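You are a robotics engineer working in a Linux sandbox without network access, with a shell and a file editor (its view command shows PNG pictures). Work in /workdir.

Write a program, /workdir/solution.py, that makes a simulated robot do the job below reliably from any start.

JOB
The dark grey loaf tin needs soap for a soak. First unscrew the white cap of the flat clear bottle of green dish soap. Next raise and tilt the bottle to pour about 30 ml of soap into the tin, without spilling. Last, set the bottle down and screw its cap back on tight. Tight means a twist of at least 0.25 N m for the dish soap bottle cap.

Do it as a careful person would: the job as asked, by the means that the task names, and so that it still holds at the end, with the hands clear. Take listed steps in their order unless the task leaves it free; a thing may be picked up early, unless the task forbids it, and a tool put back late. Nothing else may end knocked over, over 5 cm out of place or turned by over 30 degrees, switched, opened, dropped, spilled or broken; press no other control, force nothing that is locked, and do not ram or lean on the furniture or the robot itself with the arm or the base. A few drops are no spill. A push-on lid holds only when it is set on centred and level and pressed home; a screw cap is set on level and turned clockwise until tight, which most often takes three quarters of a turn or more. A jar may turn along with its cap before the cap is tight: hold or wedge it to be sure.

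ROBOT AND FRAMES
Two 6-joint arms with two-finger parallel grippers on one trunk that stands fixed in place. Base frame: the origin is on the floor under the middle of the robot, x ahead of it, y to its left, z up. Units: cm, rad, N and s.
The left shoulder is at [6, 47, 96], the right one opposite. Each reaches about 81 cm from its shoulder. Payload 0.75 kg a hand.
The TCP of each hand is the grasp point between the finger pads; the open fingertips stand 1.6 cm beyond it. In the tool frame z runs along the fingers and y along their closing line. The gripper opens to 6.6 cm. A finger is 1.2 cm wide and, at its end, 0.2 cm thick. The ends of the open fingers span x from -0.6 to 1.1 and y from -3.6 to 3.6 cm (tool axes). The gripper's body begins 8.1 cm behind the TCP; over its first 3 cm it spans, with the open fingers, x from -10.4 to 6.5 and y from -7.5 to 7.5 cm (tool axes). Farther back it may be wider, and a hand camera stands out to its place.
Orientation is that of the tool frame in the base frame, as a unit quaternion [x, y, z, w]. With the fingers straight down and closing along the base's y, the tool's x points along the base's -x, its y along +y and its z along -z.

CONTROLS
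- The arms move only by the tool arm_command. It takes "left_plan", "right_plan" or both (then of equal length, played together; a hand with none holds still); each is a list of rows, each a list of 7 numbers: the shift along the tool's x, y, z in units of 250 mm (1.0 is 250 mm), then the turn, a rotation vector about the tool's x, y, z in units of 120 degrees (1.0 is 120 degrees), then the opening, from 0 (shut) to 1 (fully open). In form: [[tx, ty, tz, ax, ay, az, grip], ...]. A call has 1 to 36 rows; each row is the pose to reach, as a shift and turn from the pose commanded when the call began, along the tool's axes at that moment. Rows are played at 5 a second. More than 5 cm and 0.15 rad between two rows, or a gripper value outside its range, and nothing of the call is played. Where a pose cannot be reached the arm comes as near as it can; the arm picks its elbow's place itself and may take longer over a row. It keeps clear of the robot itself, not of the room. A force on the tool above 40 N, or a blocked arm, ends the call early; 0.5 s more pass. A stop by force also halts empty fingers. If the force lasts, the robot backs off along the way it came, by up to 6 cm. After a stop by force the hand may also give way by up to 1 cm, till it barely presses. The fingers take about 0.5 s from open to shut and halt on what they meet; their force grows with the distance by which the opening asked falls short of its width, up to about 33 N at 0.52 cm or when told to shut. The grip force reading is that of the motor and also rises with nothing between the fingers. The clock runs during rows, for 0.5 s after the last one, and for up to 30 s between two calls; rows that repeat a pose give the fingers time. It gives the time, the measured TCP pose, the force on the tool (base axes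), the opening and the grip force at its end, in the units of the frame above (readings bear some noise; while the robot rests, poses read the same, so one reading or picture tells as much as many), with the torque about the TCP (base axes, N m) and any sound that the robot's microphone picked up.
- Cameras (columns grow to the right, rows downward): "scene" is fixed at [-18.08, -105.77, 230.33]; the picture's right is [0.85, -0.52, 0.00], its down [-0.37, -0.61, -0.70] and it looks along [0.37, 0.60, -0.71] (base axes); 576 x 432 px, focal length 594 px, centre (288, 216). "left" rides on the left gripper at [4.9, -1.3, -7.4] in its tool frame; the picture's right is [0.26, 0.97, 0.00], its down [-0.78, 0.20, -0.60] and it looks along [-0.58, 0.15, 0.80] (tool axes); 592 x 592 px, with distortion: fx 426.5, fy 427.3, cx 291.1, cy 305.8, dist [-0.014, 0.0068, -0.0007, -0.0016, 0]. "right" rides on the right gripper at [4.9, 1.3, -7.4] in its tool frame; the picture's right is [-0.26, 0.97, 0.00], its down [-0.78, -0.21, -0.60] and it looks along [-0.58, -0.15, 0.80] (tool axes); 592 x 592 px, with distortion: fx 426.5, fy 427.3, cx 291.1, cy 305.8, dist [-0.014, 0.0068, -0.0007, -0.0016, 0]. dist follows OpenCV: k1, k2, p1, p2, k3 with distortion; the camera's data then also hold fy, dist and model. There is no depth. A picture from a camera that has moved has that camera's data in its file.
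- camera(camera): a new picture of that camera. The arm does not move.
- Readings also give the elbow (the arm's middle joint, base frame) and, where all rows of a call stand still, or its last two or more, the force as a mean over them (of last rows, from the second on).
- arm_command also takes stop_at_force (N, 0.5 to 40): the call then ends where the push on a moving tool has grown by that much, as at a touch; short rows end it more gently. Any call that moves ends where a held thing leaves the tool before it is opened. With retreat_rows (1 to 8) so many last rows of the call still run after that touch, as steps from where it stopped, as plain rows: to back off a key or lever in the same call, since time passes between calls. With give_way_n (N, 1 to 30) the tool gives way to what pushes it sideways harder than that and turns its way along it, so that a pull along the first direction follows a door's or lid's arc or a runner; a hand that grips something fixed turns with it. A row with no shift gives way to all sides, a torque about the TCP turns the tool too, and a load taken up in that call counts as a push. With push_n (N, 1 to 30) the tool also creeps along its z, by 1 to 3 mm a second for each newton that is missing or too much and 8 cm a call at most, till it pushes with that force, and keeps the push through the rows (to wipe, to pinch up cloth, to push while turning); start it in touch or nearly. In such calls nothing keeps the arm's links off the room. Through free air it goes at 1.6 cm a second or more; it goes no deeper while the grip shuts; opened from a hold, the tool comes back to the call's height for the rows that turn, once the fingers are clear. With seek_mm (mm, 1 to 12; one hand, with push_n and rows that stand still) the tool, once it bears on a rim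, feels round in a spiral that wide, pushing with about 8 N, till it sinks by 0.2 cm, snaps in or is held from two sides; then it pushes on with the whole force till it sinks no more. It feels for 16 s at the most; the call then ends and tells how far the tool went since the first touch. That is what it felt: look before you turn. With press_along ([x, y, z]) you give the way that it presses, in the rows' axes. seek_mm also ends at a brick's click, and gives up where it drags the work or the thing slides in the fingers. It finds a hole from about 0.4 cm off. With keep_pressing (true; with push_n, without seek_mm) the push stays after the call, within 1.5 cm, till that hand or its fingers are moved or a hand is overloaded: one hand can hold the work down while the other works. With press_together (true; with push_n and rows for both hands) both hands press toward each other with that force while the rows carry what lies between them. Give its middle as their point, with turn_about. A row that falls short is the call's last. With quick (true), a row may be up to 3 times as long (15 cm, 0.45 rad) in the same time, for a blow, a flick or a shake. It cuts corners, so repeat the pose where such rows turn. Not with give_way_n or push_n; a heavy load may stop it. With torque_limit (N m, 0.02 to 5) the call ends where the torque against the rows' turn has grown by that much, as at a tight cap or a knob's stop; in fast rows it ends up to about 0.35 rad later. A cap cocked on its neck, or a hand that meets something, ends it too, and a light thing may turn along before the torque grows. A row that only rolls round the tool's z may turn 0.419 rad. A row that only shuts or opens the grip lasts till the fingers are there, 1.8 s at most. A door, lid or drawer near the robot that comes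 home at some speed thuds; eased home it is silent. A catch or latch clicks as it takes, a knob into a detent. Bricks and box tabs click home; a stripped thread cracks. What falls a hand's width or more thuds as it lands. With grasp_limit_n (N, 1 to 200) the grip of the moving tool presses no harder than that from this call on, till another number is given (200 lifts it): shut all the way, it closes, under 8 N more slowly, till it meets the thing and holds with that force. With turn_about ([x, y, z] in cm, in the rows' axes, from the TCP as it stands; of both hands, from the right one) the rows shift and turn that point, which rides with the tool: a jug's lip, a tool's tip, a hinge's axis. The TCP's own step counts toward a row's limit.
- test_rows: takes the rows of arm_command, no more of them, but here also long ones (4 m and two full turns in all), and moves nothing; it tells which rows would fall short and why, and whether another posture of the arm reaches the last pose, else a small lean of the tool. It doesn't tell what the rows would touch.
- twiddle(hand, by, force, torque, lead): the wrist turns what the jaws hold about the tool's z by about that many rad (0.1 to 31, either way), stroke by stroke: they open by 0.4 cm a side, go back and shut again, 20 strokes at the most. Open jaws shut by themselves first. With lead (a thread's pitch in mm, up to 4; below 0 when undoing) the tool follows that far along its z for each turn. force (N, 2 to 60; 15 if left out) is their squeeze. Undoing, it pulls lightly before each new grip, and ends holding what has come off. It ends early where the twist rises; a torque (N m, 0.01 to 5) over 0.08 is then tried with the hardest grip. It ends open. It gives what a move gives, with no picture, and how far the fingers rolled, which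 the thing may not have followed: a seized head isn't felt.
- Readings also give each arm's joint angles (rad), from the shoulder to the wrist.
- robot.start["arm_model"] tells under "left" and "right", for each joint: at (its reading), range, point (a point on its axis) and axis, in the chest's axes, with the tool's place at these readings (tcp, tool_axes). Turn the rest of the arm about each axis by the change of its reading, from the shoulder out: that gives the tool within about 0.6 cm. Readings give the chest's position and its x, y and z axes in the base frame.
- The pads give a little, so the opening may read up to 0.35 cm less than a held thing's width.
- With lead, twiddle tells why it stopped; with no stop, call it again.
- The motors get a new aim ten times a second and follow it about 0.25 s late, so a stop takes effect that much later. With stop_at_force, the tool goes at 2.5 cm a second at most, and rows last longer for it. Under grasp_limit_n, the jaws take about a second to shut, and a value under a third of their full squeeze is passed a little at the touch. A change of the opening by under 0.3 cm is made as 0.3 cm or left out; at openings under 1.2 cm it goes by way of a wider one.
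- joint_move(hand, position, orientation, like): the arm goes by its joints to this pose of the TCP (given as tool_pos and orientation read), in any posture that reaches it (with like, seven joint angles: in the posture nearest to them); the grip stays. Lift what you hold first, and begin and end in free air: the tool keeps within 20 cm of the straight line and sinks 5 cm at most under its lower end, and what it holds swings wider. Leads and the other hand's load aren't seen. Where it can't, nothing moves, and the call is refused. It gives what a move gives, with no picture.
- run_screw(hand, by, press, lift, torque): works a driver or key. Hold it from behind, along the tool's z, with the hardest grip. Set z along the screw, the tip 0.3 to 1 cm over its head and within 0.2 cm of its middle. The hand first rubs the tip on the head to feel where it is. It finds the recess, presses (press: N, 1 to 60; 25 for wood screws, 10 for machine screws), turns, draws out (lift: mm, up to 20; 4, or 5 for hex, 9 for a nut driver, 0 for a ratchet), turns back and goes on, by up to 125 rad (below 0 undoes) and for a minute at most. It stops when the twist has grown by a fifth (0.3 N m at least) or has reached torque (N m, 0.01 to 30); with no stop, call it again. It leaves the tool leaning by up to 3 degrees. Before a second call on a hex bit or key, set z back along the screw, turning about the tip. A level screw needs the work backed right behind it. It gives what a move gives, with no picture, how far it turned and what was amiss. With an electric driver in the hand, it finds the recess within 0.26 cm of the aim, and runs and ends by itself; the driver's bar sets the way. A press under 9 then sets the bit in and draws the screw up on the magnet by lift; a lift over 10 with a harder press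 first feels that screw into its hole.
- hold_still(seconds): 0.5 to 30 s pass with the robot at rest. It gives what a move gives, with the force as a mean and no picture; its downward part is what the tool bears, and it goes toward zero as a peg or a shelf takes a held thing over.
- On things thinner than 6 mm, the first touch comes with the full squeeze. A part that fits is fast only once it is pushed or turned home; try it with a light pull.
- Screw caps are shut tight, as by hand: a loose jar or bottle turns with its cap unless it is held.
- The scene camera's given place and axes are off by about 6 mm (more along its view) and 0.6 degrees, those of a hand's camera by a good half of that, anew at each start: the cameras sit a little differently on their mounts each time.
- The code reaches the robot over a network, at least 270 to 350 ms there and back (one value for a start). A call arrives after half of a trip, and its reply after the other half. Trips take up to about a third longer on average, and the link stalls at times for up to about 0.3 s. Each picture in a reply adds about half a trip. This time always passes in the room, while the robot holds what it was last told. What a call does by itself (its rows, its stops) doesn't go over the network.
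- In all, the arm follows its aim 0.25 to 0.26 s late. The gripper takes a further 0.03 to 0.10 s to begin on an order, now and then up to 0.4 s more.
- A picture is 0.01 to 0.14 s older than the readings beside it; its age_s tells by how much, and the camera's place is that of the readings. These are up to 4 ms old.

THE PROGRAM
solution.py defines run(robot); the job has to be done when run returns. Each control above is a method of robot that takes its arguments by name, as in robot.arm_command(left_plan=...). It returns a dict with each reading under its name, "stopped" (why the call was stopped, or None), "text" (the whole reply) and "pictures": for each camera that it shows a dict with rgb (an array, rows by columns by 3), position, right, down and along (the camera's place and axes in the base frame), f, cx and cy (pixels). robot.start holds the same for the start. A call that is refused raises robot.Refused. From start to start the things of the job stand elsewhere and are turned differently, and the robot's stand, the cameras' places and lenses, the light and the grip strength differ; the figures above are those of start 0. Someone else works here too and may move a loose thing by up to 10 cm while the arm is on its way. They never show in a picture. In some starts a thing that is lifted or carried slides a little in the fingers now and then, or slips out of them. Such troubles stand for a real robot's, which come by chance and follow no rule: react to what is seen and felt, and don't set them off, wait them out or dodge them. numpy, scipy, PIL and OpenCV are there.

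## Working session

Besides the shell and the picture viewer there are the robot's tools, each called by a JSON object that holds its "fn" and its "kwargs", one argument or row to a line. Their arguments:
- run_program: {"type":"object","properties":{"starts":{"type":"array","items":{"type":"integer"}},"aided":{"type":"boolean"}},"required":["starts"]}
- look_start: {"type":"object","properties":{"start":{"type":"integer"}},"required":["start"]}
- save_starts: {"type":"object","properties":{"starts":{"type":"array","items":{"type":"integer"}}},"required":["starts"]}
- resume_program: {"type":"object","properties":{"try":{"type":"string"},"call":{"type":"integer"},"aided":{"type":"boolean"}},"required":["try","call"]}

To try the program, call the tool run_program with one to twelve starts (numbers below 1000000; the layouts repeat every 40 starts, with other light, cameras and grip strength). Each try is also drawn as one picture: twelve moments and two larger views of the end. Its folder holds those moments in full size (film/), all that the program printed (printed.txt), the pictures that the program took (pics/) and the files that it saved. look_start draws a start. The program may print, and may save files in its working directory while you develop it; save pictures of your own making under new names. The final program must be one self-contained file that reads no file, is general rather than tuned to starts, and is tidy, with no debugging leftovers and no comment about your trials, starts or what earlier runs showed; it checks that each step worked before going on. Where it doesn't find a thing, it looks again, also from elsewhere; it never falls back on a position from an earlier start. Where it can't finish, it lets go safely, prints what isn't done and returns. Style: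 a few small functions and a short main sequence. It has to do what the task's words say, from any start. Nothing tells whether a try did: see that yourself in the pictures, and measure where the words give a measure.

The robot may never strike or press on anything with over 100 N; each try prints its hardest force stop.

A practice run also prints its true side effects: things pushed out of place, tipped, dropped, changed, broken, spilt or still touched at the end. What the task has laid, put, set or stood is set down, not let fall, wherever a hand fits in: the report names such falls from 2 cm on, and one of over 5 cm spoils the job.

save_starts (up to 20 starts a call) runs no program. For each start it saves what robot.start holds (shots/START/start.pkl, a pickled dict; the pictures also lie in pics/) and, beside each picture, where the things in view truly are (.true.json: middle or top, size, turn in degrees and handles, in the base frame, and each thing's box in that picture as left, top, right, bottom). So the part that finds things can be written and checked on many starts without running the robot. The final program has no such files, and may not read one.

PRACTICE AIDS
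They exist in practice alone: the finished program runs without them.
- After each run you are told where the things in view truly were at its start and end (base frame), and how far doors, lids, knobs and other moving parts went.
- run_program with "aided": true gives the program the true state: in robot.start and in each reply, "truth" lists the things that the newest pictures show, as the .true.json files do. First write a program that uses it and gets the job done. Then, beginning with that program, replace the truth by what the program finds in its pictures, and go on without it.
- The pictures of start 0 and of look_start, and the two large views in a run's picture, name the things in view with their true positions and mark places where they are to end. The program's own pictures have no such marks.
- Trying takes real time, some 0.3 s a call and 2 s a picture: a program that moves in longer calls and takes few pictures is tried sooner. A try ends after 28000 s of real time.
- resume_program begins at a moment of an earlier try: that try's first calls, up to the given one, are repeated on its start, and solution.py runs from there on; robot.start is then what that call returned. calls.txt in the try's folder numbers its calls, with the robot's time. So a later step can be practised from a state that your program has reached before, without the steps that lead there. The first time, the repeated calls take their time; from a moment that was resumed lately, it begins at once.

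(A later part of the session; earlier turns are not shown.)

{"fn": "run_program", "kwargs": {
  "starts": [457,497,537,456,470,477,441,446,452,463,468,475],
  "aided": false
}}

```text
start 457: the program ran to its end; ended at 551 s after 253 calls; force stops 0; side effects: none; picture: runs/074_start457/film.png
truly, at the start (base frame, cm): dish soap bottle middle [55.1, -4.9, 100.7], turned -15.0 degrees; loaf tin middle [67.1, 22.0, 93.5], turned -3.0 degrees; dish brush middle [42.0, 80.0, 92.0], turned -90.0 degrees
truly, at the end (base frame, cm): dish soap bottle middle [39.7, 23.0, 100.7], turned 65.0 degrees; loaf tin middle [65.9, 22.3, 93.5], turned 2.0 degrees; dish soap bottle cap middle [39.7, 23.0, 110.8], turned 122.0 degrees; top drawer middle [57.5, 18.4, 77.4], slid to 0.0 (shut 0.0, open 42.0)
truly, parts that move: top drawer slides from 0 (shut) to 420 (open) mm: 0 at the start, 0 to 0 on the way, 0 at the end
About 28 ml of 30 ml are in the tin; the cap is tight.

start 497: the program ran to its end; ended at 542 s after 249 calls; force stops 0; side effects: none; picture: runs/074_start497/film.png
truly, at the start (base frame, cm): dish soap bottle middle [55.1, -4.9, 100.7], turned -15.0 degrees; loaf tin middle [67.1, 22.0, 93.5], turned -3.0 degrees; dish brush middle [42.0, 80.0, 92.0], turned -90.0 degrees
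truly, at the end (base frame, cm): dish soap bottle middle [38.1, 21.2, 100.7], turned 62.0 degrees; loaf tin middle [66.2, 22.7, 93.5], turned 3.0 degrees; dish soap bottle cap middle [38.1, 21.2, 110.8], turned 113.0 degrees; top drawer middle [57.5, 18.4, 77.4], slid to 0.0 (shut 0.0, open 42.0)
truly, parts that move: top drawer slides from 0 (shut) to 420 (open) mm: 0 at the start, 0 to 0 on the way, 0 at the end
About 31 ml of 30 ml are in the tin; the cap is tight.

start 537: the program ran to its end; ended at 569 s after 264 calls; force stops 0; side effects: none; picture: runs/074_start537/film.png
truly, at the start (base frame, cm): dish soap bottle middle [55.1, -4.9, 100.7], turned -15.0 degrees; loaf tin middle [67.1, 22.0, 93.5], turned -3.0 degrees; dish brush middle [42.0, 80.0, 92.0], turned -90.0 degrees
truly, at the end (base frame, cm): dish soap bottle middle [37.6, 22.0, 100.7], turned 61.0 degrees; loaf tin middle [65.9, 22.9, 93.5], turned 3.0 degrees; dish soap bottle cap middle [37.6, 22.0, 110.8], turned 114.0 degrees; top drawer middle [57.5, 18.4, 77.4], slid to 0.0 (shut 0.0, open 42.0)
truly, parts that move: top drawer slides from 0 (shut) to 420 (open) mm: 0 at the start, 0 to 0 on the way, 0 at the end; spray bottle trigger turns from 0 (shut) to 20 (open) degrees: -0 at the start, -0 to -0 on the way, -0 at the end
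About 31 ml of 30 ml are in the tin; the cap is tight.

start 456: the program ran to its end; ended at 527 s after 263 calls; force stops 0; side effects: none; picture: runs/074_start456/film.png
truly, at the start (base frame, cm): dish soap bottle middle [69.1, -11.8, 100.7], turned -27.0 degrees; loaf tin middle [62.3, 14.7, 93.5], turned 73.0 degrees; dish brush middle [42.0, 80.0, 92.0], turned -90.0 degrees
truly, at the end (base frame, cm): dish soap bottle middle [37.2, 20.5, 100.7], turned 59.0 degrees; loaf tin middle [62.3, 14.7, 93.5], turned 73.0 degrees; dish soap bottle cap middle [37.2, 20.5, 110.8], turned 108.0 degrees
truly, parts that move: tap spout turns from 0 (shut) to -70 (open) degrees: 0 at the start, 0 to 0 on the way, 0 at the end; tap lever turns from 0 (shut) to 26 (open) degrees: 0 at the start, 0 to 0 on the way, 0 at the end; tap temperature collar turns from 0 (shut) to 88 (open) degrees: -0 at the start, -0 to -0 on the way, -0 at the end; top drawer slides from 0 (shut) to 420 (open) mm: 0 at the start, 0 to 0 on the way, 0 at the end; spray bottle trigger turns from 0 (shut) to 20 (open) degrees: -0 at the start, -0 to -0 on the way, -0 at the end
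About 30 ml of 30 ml are in the tin; the cap is tight.

start 470: the program ran to its end; ended at 502 s after 239 calls; force stops 0; side effects: none; picture: runs/074_start470/film.png
truly, at the start (base frame, cm): dish soap bottle middle [63.2, -6.4, 100.7], turned -43.0 degrees; loaf tin middle [52.2, 26.8, 93.5], turned -175.0 degrees; porridge bowl middle [60.5, 43.5, 93.4], turned -90.0 degrees; dish brush middle [32.0, 80.0, 92.0], turned -90.0 degrees; used fork middle [60.0, 56.0, 91.1], turned -6.0 degrees; greasy spoon middle [60.0, 61.0, 90.9], turned 3.0 degrees; mug of coffee middle [59.0, 71.5, 94.7], turned -120.0 degrees
truly, at the end (base frame, cm): dish soap bottle middle [31.3, 18.3, 100.7], turned 67.0 degrees; loaf tin middle [51.0, 25.2, 93.5], turned -172.0 degrees; dish soap bottle cap middle [31.3, 18.3, 110.8], turned 122.0 degrees; top drawer middle [47.5, 18.4, 77.4], slid to 0.0 (shut 0.0, open 42.0); dish brush middle [32.0, 80.0, 92.0], turned -90.0 degrees; porridge bowl middle [60.5, 43.5, 93.4], turned -90.0 degrees
truly, parts that move: top drawer slides from 0 (shut) to 420 (open) mm: 0 at the start, 0 to 0 on the way, 0 at the end; kettle switch turns from 0 (shut) to 14 (open) degrees: 0 at the start, 0 to 0 on the way, 0 at the end; second drawer slides from 0 (shut) to 420 (open) mm: 0 at the start, 0 to 0 on the way, 0 at the end; tap spout turns from 0 (shut) to -70 (open) degrees: 0 at the start, 0 to 0 on the way, 0 at the end; tap lever turns from 0 (shut) to 26 (open) degrees: 0 at the start, 0 to 0 on the way, 0 at the end; tap temperature collar turns from 0 (shut) to 88 (open) degrees: -0 at the start, -0 to -0 on the way, -0 at the end; spray bottle trigger turns from 0 (shut) to 20 (open) degrees: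 -0 at the start, -0 to -0 on the way, -0 at the end
About 29 ml of 30 ml are in the tin; the cap is tight.

start 477: the program ran to its end; ended at 537 s after 255 calls; force stops 0; side effects: none; picture: runs/074_start477/film.png
truly, at the start (base frame, cm): dish soap bottle middle [57.9, -1.5, 100.7], turned -76.0 degrees; loaf tin middle [52.0, 23.3, 93.5], turned 169.0 degrees; porridge bowl middle [60.5, 43.5, 93.4], turned -90.0 degrees; dish brush middle [32.0, 80.0, 92.0], turned -90.0 degrees; used fork middle [60.0, 56.0, 91.1], turned -6.0 degrees; greasy spoon middle [60.0, 61.0, 90.9], turned 3.0 degrees; mug of coffee middle [59.0, 71.5, 94.7], turned -120.0 degrees
truly, at the end (base frame, cm): dish soap bottle middle [32.8, 21.0, 100.7], turned -115.0 degrees; loaf tin middle [51.1, 21.9, 93.5], turned 174.0 degrees; dish soap bottle cap middle [32.8, 21.0, 110.8], turned -51.0 degrees; top drawer middle [47.5, 18.4, 77.4], slid to 0.0 (shut 0.0, open 42.0); dish brush middle [32.0, 80.0, 92.0], turned -90.0 degrees; porridge bowl middle [60.5, 43.5, 93.4], turned -90.0 degrees
truly, parts that move: top drawer slides from 0 (shut) to 420 (open) mm: 0 at the start, 0 to 0 on the way, 0 at the end; second drawer slides from 0 (shut) to 420 (open) mm: 0 at the start, 0 to 0 on the way, 0 at the end; spray bottle trigger turns from 0 (shut) to 20 (open) degrees: -0 at the start, -0 to -0 on the way, -0 at the end
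About 29 ml of 30 ml are in the tin; the cap is tight.

start 441: the program ran to its end; ended at 427 s after 209 calls; force stops 0; side effects: none; picture: runs/074_start441/film.png
truly, at the start (base frame, cm): dish soap bottle middle [48.3, -7.8, 100.7], turned 42.0 degrees; loaf tin middle [53.1, 14.1, 93.5], turned -82.0 degrees; porridge bowl middle [60.5, 43.5, 93.4], turned -90.0 degrees; dish brush middle [32.0, 80.0, 92.0], turned -90.0 degrees; used fork middle [60.0, 56.0, 91.1], turned -6.0 degrees; dish soap bottle cap middle [48.3, -7.8, 110.8], turned 42.0 degrees; greasy spoon middle [60.0, 61.0, 90.9], turned 3.0 degrees; mug of coffee middle [59.0, 71.5, 94.7], turned -120.0 degrees
truly, at the end (base frame, cm): dish soap bottle middle [32.5, 18.6, 100.7], turned 61.0 degrees; loaf tin middle [53.1, 14.1, 93.5], turned -81.0 degrees; dish soap bottle cap middle [32.5, 18.6, 110.8], turned 116.0 degrees; top drawer middle [47.5, 18.4, 77.4], slid to 0.0 (shut 0.0, open 42.0); porridge bowl middle [60.5, 43.5, 93.4], turned -90.0 degrees
truly, parts that move: top drawer slides from 0 (shut) to 420 (open) mm: 0 at the start, 0 to 0 on the way, 0 at the end; second drawer slides from 0 (shut) to 420 (open) mm: 0 at the start, 0 to 0 on the way, 0 at the end; spray bottle trigger turns from 0 (shut) to 20 (open) degrees: -0 at the start, -0 to -0 on the way, -0 at the end
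About 30 ml of 30 ml are in the tin; the cap is tight.

start 446: the program ran to its end; ended at 499 s after 233 calls; force stops 0; side effects: none; picture: runs/074_start446/film.png
truly, at the start (base frame, cm): dish soap bottle middle [62.4, -10.0, 100.7], turned 102.0 degrees; loaf tin middle [53.7, 11.9, 93.5], turned 79.0 degrees; porridge bowl middle [60.5, 43.5, 93.4], turned -90.0 degrees; dish brush middle [32.0, 80.0, 92.0], turned -90.0 degrees; used fork middle [60.0, 56.0, 91.1], turned -6.0 degrees; greasy spoon middle [60.0, 61.0, 90.9], turned 3.0 degrees; mug of coffee middle [59.0, 71.5, 94.7], turned -120.0 degrees
truly, at the end (base frame, cm): dish soap bottle middle [34.1, 18.6, 100.7], turned 62.0 degrees; loaf tin middle [53.7, 11.9, 93.5], turned 79.0 degrees; dish soap bottle cap middle [34.1, 18.6, 110.8], turned 110.0 degrees; top drawer middle [47.5, 18.4, 77.4], slid to 0.0 (shut 0.0, open 42.0); dish brush middle [32.0, 80.0, 92.0], turned -90.0 degrees; used mug middle [71.0, 6.5, 94.7], turned -140.0 degrees; porridge bowl middle [60.5, 43.5, 93.4], turned -90.0 degrees
truly, parts that move: tap spout turns from 0 (shut) to -70 (open) degrees: 0 at the start, 0 to 0 on the way, 0 at the end; tap lever turns from 0 (shut) to 26 (open) degrees: 0 at the start, 0 to 0 on the way, 0 at the end; tap temperature collar turns from 0 (shut) to 88 (open) degrees: -0 at the start, -0 to -0 on the way, -0 at the end; top drawer slides from 0 (shut) to 420 (open) mm: 0 at the start, 0 to 0 on the way, 0 at the end; spray bottle trigger turns from 0 (shut) to 20 (open) degrees: -0 at the start, -0 to -0 on the way, -0 at the end
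About 28 ml of 30 ml are in the tin; the cap is tight.

start 452: the program ran to its end; ended at 478 s after 235 calls; force stops 0; side effects: none; picture: runs/074_start452/film.png
truly, at the start (base frame, cm): dish soap bottle middle [55.4, -12.0, 100.7], turned -22.0 degrees; loaf tin middle [52.7, 21.6, 93.5], turned 174.0 degrees; dish brush middle [32.0, 75.0, 92.0], turned -90.0 degrees; porridge bowl middle [60.5, 38.5, 93.4], turned -90.0 degrees; used fork middle [60.0, 51.0, 91.1], turned -6.0 degrees; mug of coffee middle [59.0, 66.5, 94.7], turned -120.0 degrees; greasy spoon middle [60.0, 56.0, 90.9], turned 3.0 degrees; dish soap bottle cap middle [55.4, -12.0, 110.8], turned -22.0 degrees
truly, at the end (base frame, cm): dish soap bottle middle [30.9, 17.2, 100.7], turned 68.0 degrees; loaf tin middle [52.7, 21.6, 93.5], turned 174.0 degrees; dish soap bottle cap middle [30.9, 17.2, 110.8], turned 120.0 degrees; top drawer middle [47.5, 13.4, 77.4], slid to 0.0 (shut 0.0, open 42.0); dish brush middle [32.0, 75.0, 92.0], turned -90.0 degrees; porridge bowl middle [60.5, 38.5, 93.4], turned -90.0 degrees
truly, parts that move: tap lever turns from 0 (shut) to 26 (open) degrees: 0 at the start, 0 to 0 on the way, 0 at the end; tap spout turns from 0 (shut) to -70 (open) degrees: 0 at the start, 0 to 0 on the way, 0 at the end; top drawer slides from 0 (shut) to 420 (open) mm: 0 at the start, 0 to 0 on the way, 0 at the end; tap temperature collar turns from 0 (shut) to 88 (open) degrees: -0 at the start, -0 to -0 on the way, -0 at the end; kettle switch turns from 0 (shut) to 14 (open) degrees: 0 at the start, 0 to 0 on the way, 0 at the end
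About 30 ml of 30 ml are in the tin; the cap is tight.

start 463: the program ran to its end; ended at 491 s after 232 calls; force stops 0; side effects: none; picture: runs/074_start463/film.png
truly, at the start (base frame, cm): dish soap bottle middle [62.0, -16.0, 100.7], turned 63.0 degrees; loaf tin middle [52.0, 12.0, 93.5], turned -90.0 degrees; dish brush middle [32.0, 70.0, 92.0], turned -90.0 degrees; dish soap bottle cap middle [62.0, -16.0, 110.8], turned 63.0 degrees; mug of coffee middle [59.0, 61.5, 94.7], turned -120.0 degrees; porridge bowl middle [60.5, 33.5, 93.4], turned -90.0 degrees; used fork middle [60.0, 46.0, 91.1], turned -6.0 degrees; greasy spoon middle [60.0, 51.0, 90.9], turned 3.0 degrees
truly, at the end (base frame, cm): dish soap bottle middle [32.3, 18.6, 100.7], turned 73.0 degrees; loaf tin middle [52.0, 12.0, 93.5], turned -90.0 degrees; dish soap bottle cap middle [32.3, 18.6, 110.8], turned 131.0 degrees; top drawer middle [47.5, 8.4, 77.4], slid to 0.0 (shut 0.0, open 42.0); porridge bowl middle [60.5, 33.5, 93.4], turned -90.0 degrees
truly, parts that move: tap spout turns from 0 (shut) to -70 (open) degrees: 0 at the start, 0 to 0 on the way, 0 at the end; tap lever turns from 0 (shut) to 26 (open) degrees: 0 at the start, 0 to 0 on the way, 0 at the end; tap temperature collar turns from 0 (shut) to 88 (open) degrees: -0 at the start, -0 to -0 on the way, -0 at the end; spray bottle trigger turns from 0 (shut) to 20 (open) degrees: -0 at the start, -0 to -0 on the way, -0 at the end; top drawer slides from 0 (shut) to 420 (open) mm: 0 at the start, 0 to 0 on the way, 0 at the end; kettle lid turns from 0 (shut) to 82 (open) degrees: -0 at the start, -0 to -0 on the way, -0 at the end; kettle switch turns from 0 (shut)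 to 14 (open) degrees: 0 at the start, 0 to 0 on the way, 0 at the end
About 29 ml of 30 ml are in the tin; the cap is tight.

start 468: the program ran to its end; ended at 441 s after 220 calls; force stops 0; side effects: none; picture: runs/074_start468/film.png
truly, at the start (base frame, cm): dish soap bottle middle [52.8, -11.5, 100.7], turned -143.0 degrees; loaf tin middle [54.2, 14.1, 93.5], turned -10.0 degrees; dish brush middle [32.0, 70.0, 92.0], turned -90.0 degrees; mug of coffee middle [59.0, 61.5, 94.7], turned -120.0 degrees; porridge bowl middle [60.5, 33.5, 93.4], turned -90.0 degrees; used fork middle [60.0, 46.0, 91.1], turned -6.0 degrees; greasy spoon middle [60.0, 51.0, 90.9], turned 3.0 degrees; dish soap bottle cap middle [52.8, -11.5, 110.8], turned -143.0 degrees
truly, at the end (base frame, cm): dish soap bottle middle [31.9, 18.0, 100.7], turned -115.0 degrees; loaf tin middle [54.2, 14.1, 93.5], turned -10.0 degrees; dish soap bottle cap middle [31.9, 18.0, 110.8], turned -65.0 degrees; top drawer middle [47.5, 8.4, 77.4], slid to 0.0 (shut 0.0, open 42.0); dish brush middle [32.0, 70.0, 92.0], turned -90.0 degrees
truly, parts that move: top drawer slides from 0 (shut) to 420 (open) mm: 0 at the start, 0 to 0 on the way, 0 at the end; spray bottle trigger turns from 0 (shut) to 20 (open) degrees: -0 at the start, -0 to -0 on the way, -0 at the end; kettle switch turns from 0 (shut) to 14 (open) degrees: 0 at the start, 0 to 0 on the way, 0 at the end; kettle lid turns from 0 (shut) to 82 (open) degrees: -0 at the start, -0 to -0 on the way, -0 at the end
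About 27 ml of 30 ml are in the tin; the cap is tight.

start 475: the program ran to its end; ended at 488 s after 231 calls; force stops 0; side effects: none; picture: runs/074_start475/film.png
truly, at the start (base frame, cm): dish soap bottle middle [56.1, -10.4, 100.7], turned -106.0 degrees; loaf tin middle [55.0, 18.5, 93.5], turned 95.0 degrees; porridge bowl middle [60.5, 43.5, 93.4], turned -90.0 degrees; dish brush middle [32.0, 80.0, 92.0], turned -90.0 degrees; used fork middle [60.0, 56.0, 91.1], turned -6.0 degrees; greasy spoon middle [60.0, 61.0, 90.9], turned 3.0 degrees; mug of coffee middle [59.0, 71.5, 94.7], turned -120.0 degrees
truly, at the end (base frame, cm): dish soap bottle middle [31.8, 23.1, 100.7], turned -109.0 degrees; loaf tin middle [55.0, 18.5, 93.5], turned 95.0 degrees; dish soap bottle cap middle [31.8, 23.1, 110.8], turned -47.0 degrees; top drawer middle [47.5, 18.4, 77.4], slid to 0.0 (shut 0.0, open 42.0); porridge bowl middle [60.5, 43.5, 93.4], turned -90.0 degrees
truly, parts that move: tap lever turns from 0 (shut) to 26 (open) degrees: 0 at the start, 0 to 0 on the way, 0 at the end; tap spout turns from 0 (shut) to -70 (open) degrees: 0 at the start, 0 to 0 on the way, 0 at the end; tap temperature collar turns from 0 (shut) to 88 (open) degrees: -0 at the start, -0 to -0 on the way, -0 at the end; top drawer slides from 0 (shut) to 420 (open) mm: 0 at the start, 0 to 0 on the way, 0 at the end; spray bottle trigger turns from 0 (shut) to 20 (open) degrees: -0 at the start, -0 to -0 on the way, -0 at the end; second drawer slides from 0 (shut) to 420 (open) mm: 0 at the start, 0 to 0 on the way, 0 at the end
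About 28 ml of 30 ml are in the tin; the cap is tight.
```

```bash
cd /workdir && cat dev/sheet.py && python dev/sheet.py 074 && cat runs/074_*/printed.txt
```

```text
import glob,cv2,numpy as np,json,re,sys
tiles=[]
for d in sorted(sum((glob.glob(f'runs/{a}_start*') for a in sys.argv[1:]),[])):
    fs=sorted(glob.glob(f'{d}/pics/*_left.png'))
    P=[np.array(json.load(open(f[:-3]+'json')).get('position')) for f in fs]
    runs=[i for i in range(2,len(fs)) if np.linalg.norm(P[i]-P[i-1])<.3 and np.linalg.norm(P[i]-P[i-2])<.3]
    a=cv2.resize(cv2.imread(fs[runs[-1] if runs else -1])[:296],(400,200),interpolation=cv2.INTER_AREA)
    b=cv2.imread(f'{d}/film.png')[600:1000,53:586][130:]
    b=cv2.resize(b,(400,200),interpolation=cv2.INTER_AREA)
    ml=re.search(r'About (\d+)',open(f'{d}/printed.txt').read()).group(1)
    im=np.vstack([a,b]); cv2.putText(im,f'{d[-3:]}: {ml} ml',(5,20),0,.6,(0,0,255),2)
    tiles.append(im)
while len(tiles)%4: tiles.append(tiles[0]*0)
cv2.imwrite('/tmp/v.png',np.vstack([np.hstack(tiles[i:i+4]) for i in range(0,len(tiles),4)]))
About 30 ml of 30 ml are in the tin; the cap is tight.
About 28 ml of 30 ml are in the tin; the cap is tight.
About 30 ml of 30 ml are in the tin; the cap is tight.
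About 30 ml of 30 ml are in the tin; the cap is tight.
About 28 ml of 30 ml are in the tin; the cap is tight.
About 29 ml of 30 ml are in the tin; the cap is tight.
About 27 ml of 30 ml are in the tin; the cap is tight.
About 29 ml of 30 ml are in the tin; the cap is tight.
About 28 ml of 30 ml are in the tin; the cap is tight.
About 29 ml of 30 ml are in the tin; the cap is tight.
About 31 ml of 30 ml are in the tin; the cap is tight.
About 31 ml of 30 ml are in the tin; the cap is tight.
```

View /tmp/v.png

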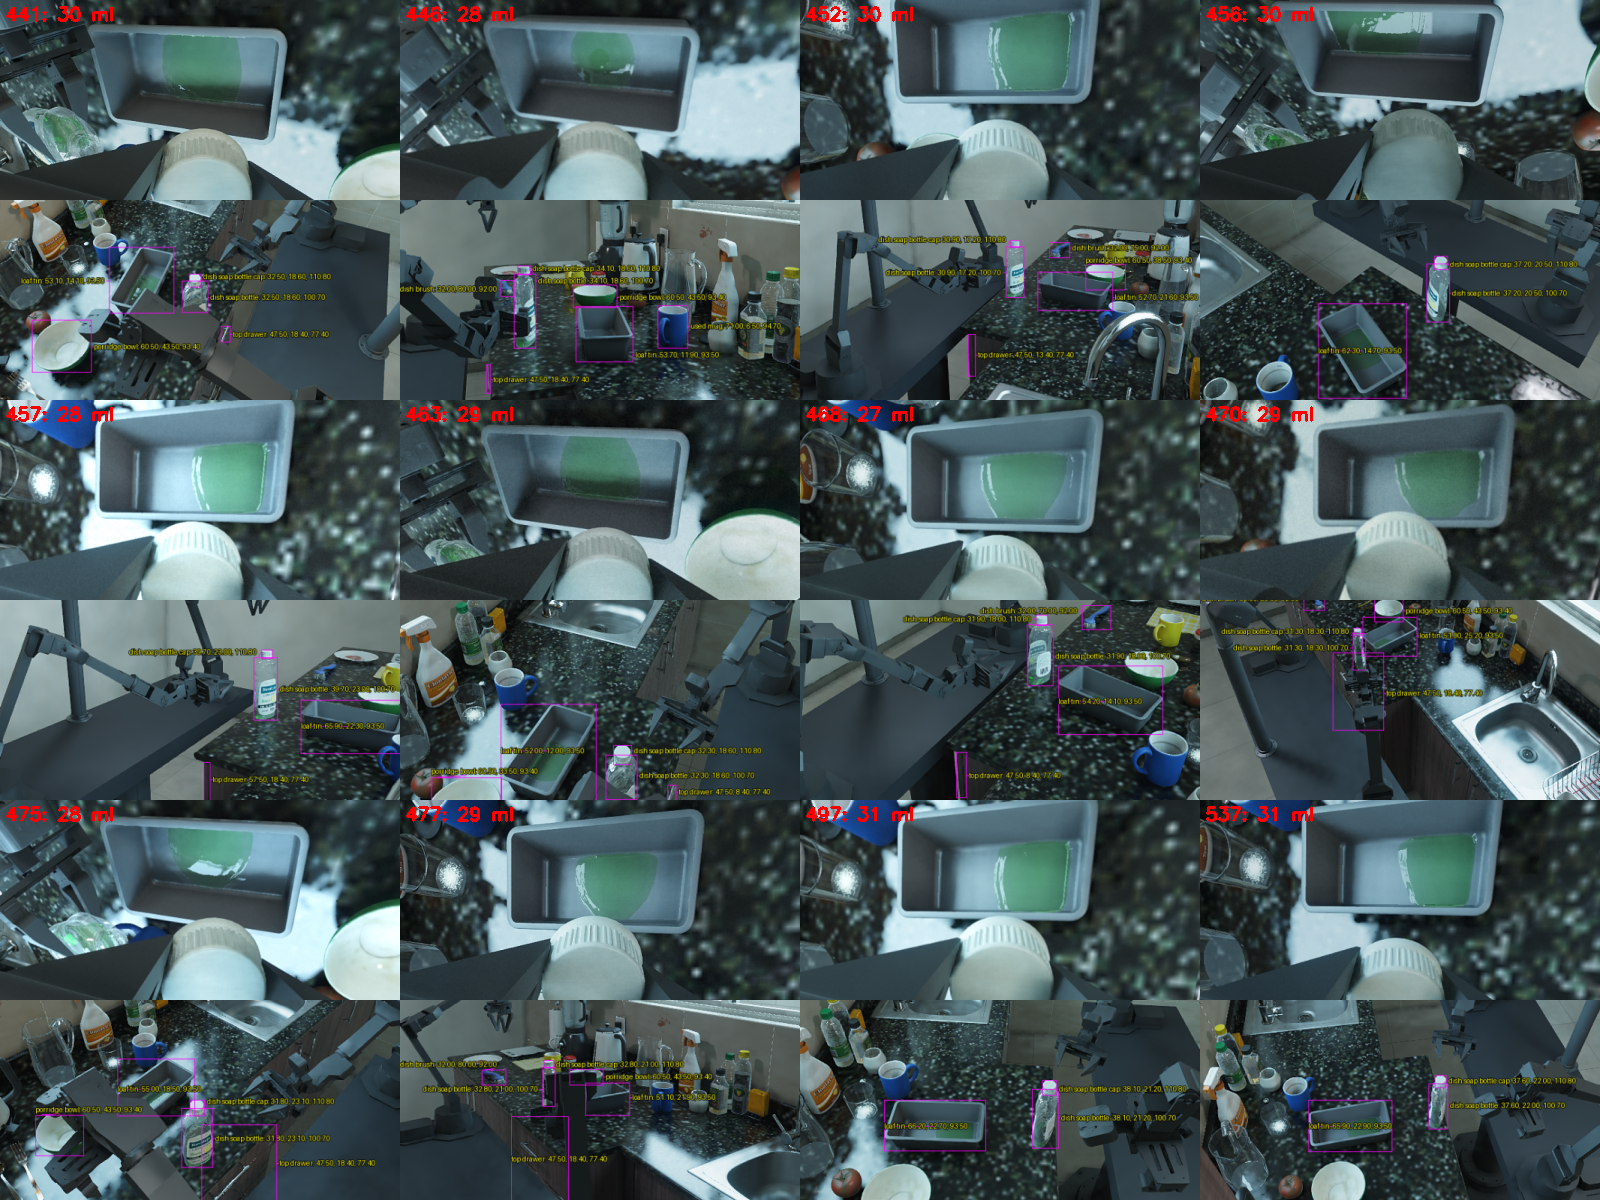

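View /workdir/runs/074_start457/film.png

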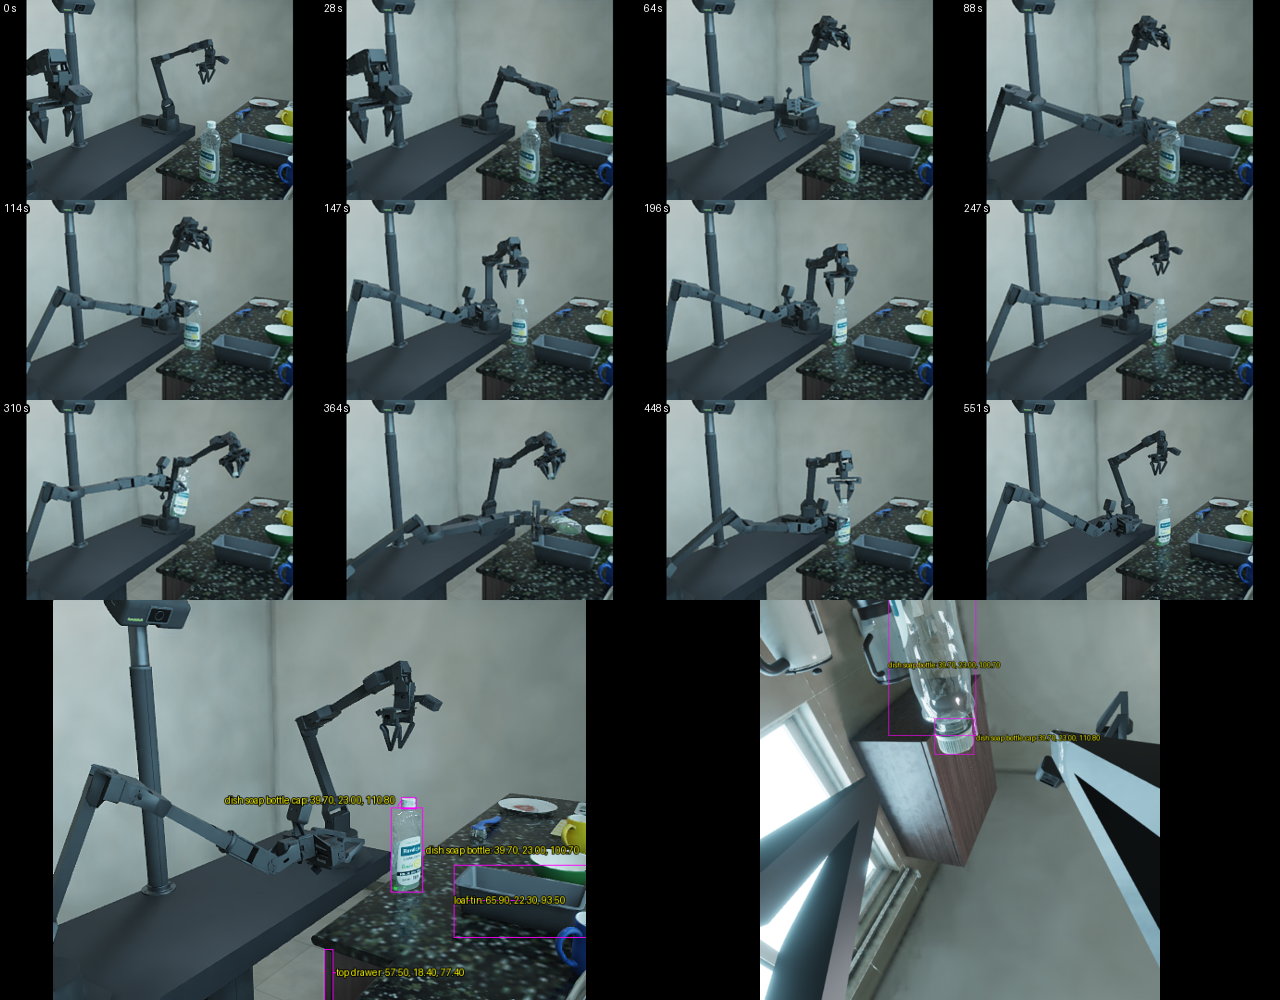

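```bash
cd /workdir && cmp solution.py solution_v14.py && echo "tested build" ; grep -nE "open\(|imwrite|imread|pickle|truth|np\.(save|load)|TODO|debug" solution.py; grep -n "^import\|^from" solution.py; wc -l solution.py
```

```text
tested build
6:from contextlib import suppress
8:import cv2
9:import numpy as np
10:from scipy import ndimage
11:from scipy.spatial.transform import Rotation
1010 solution.py
```

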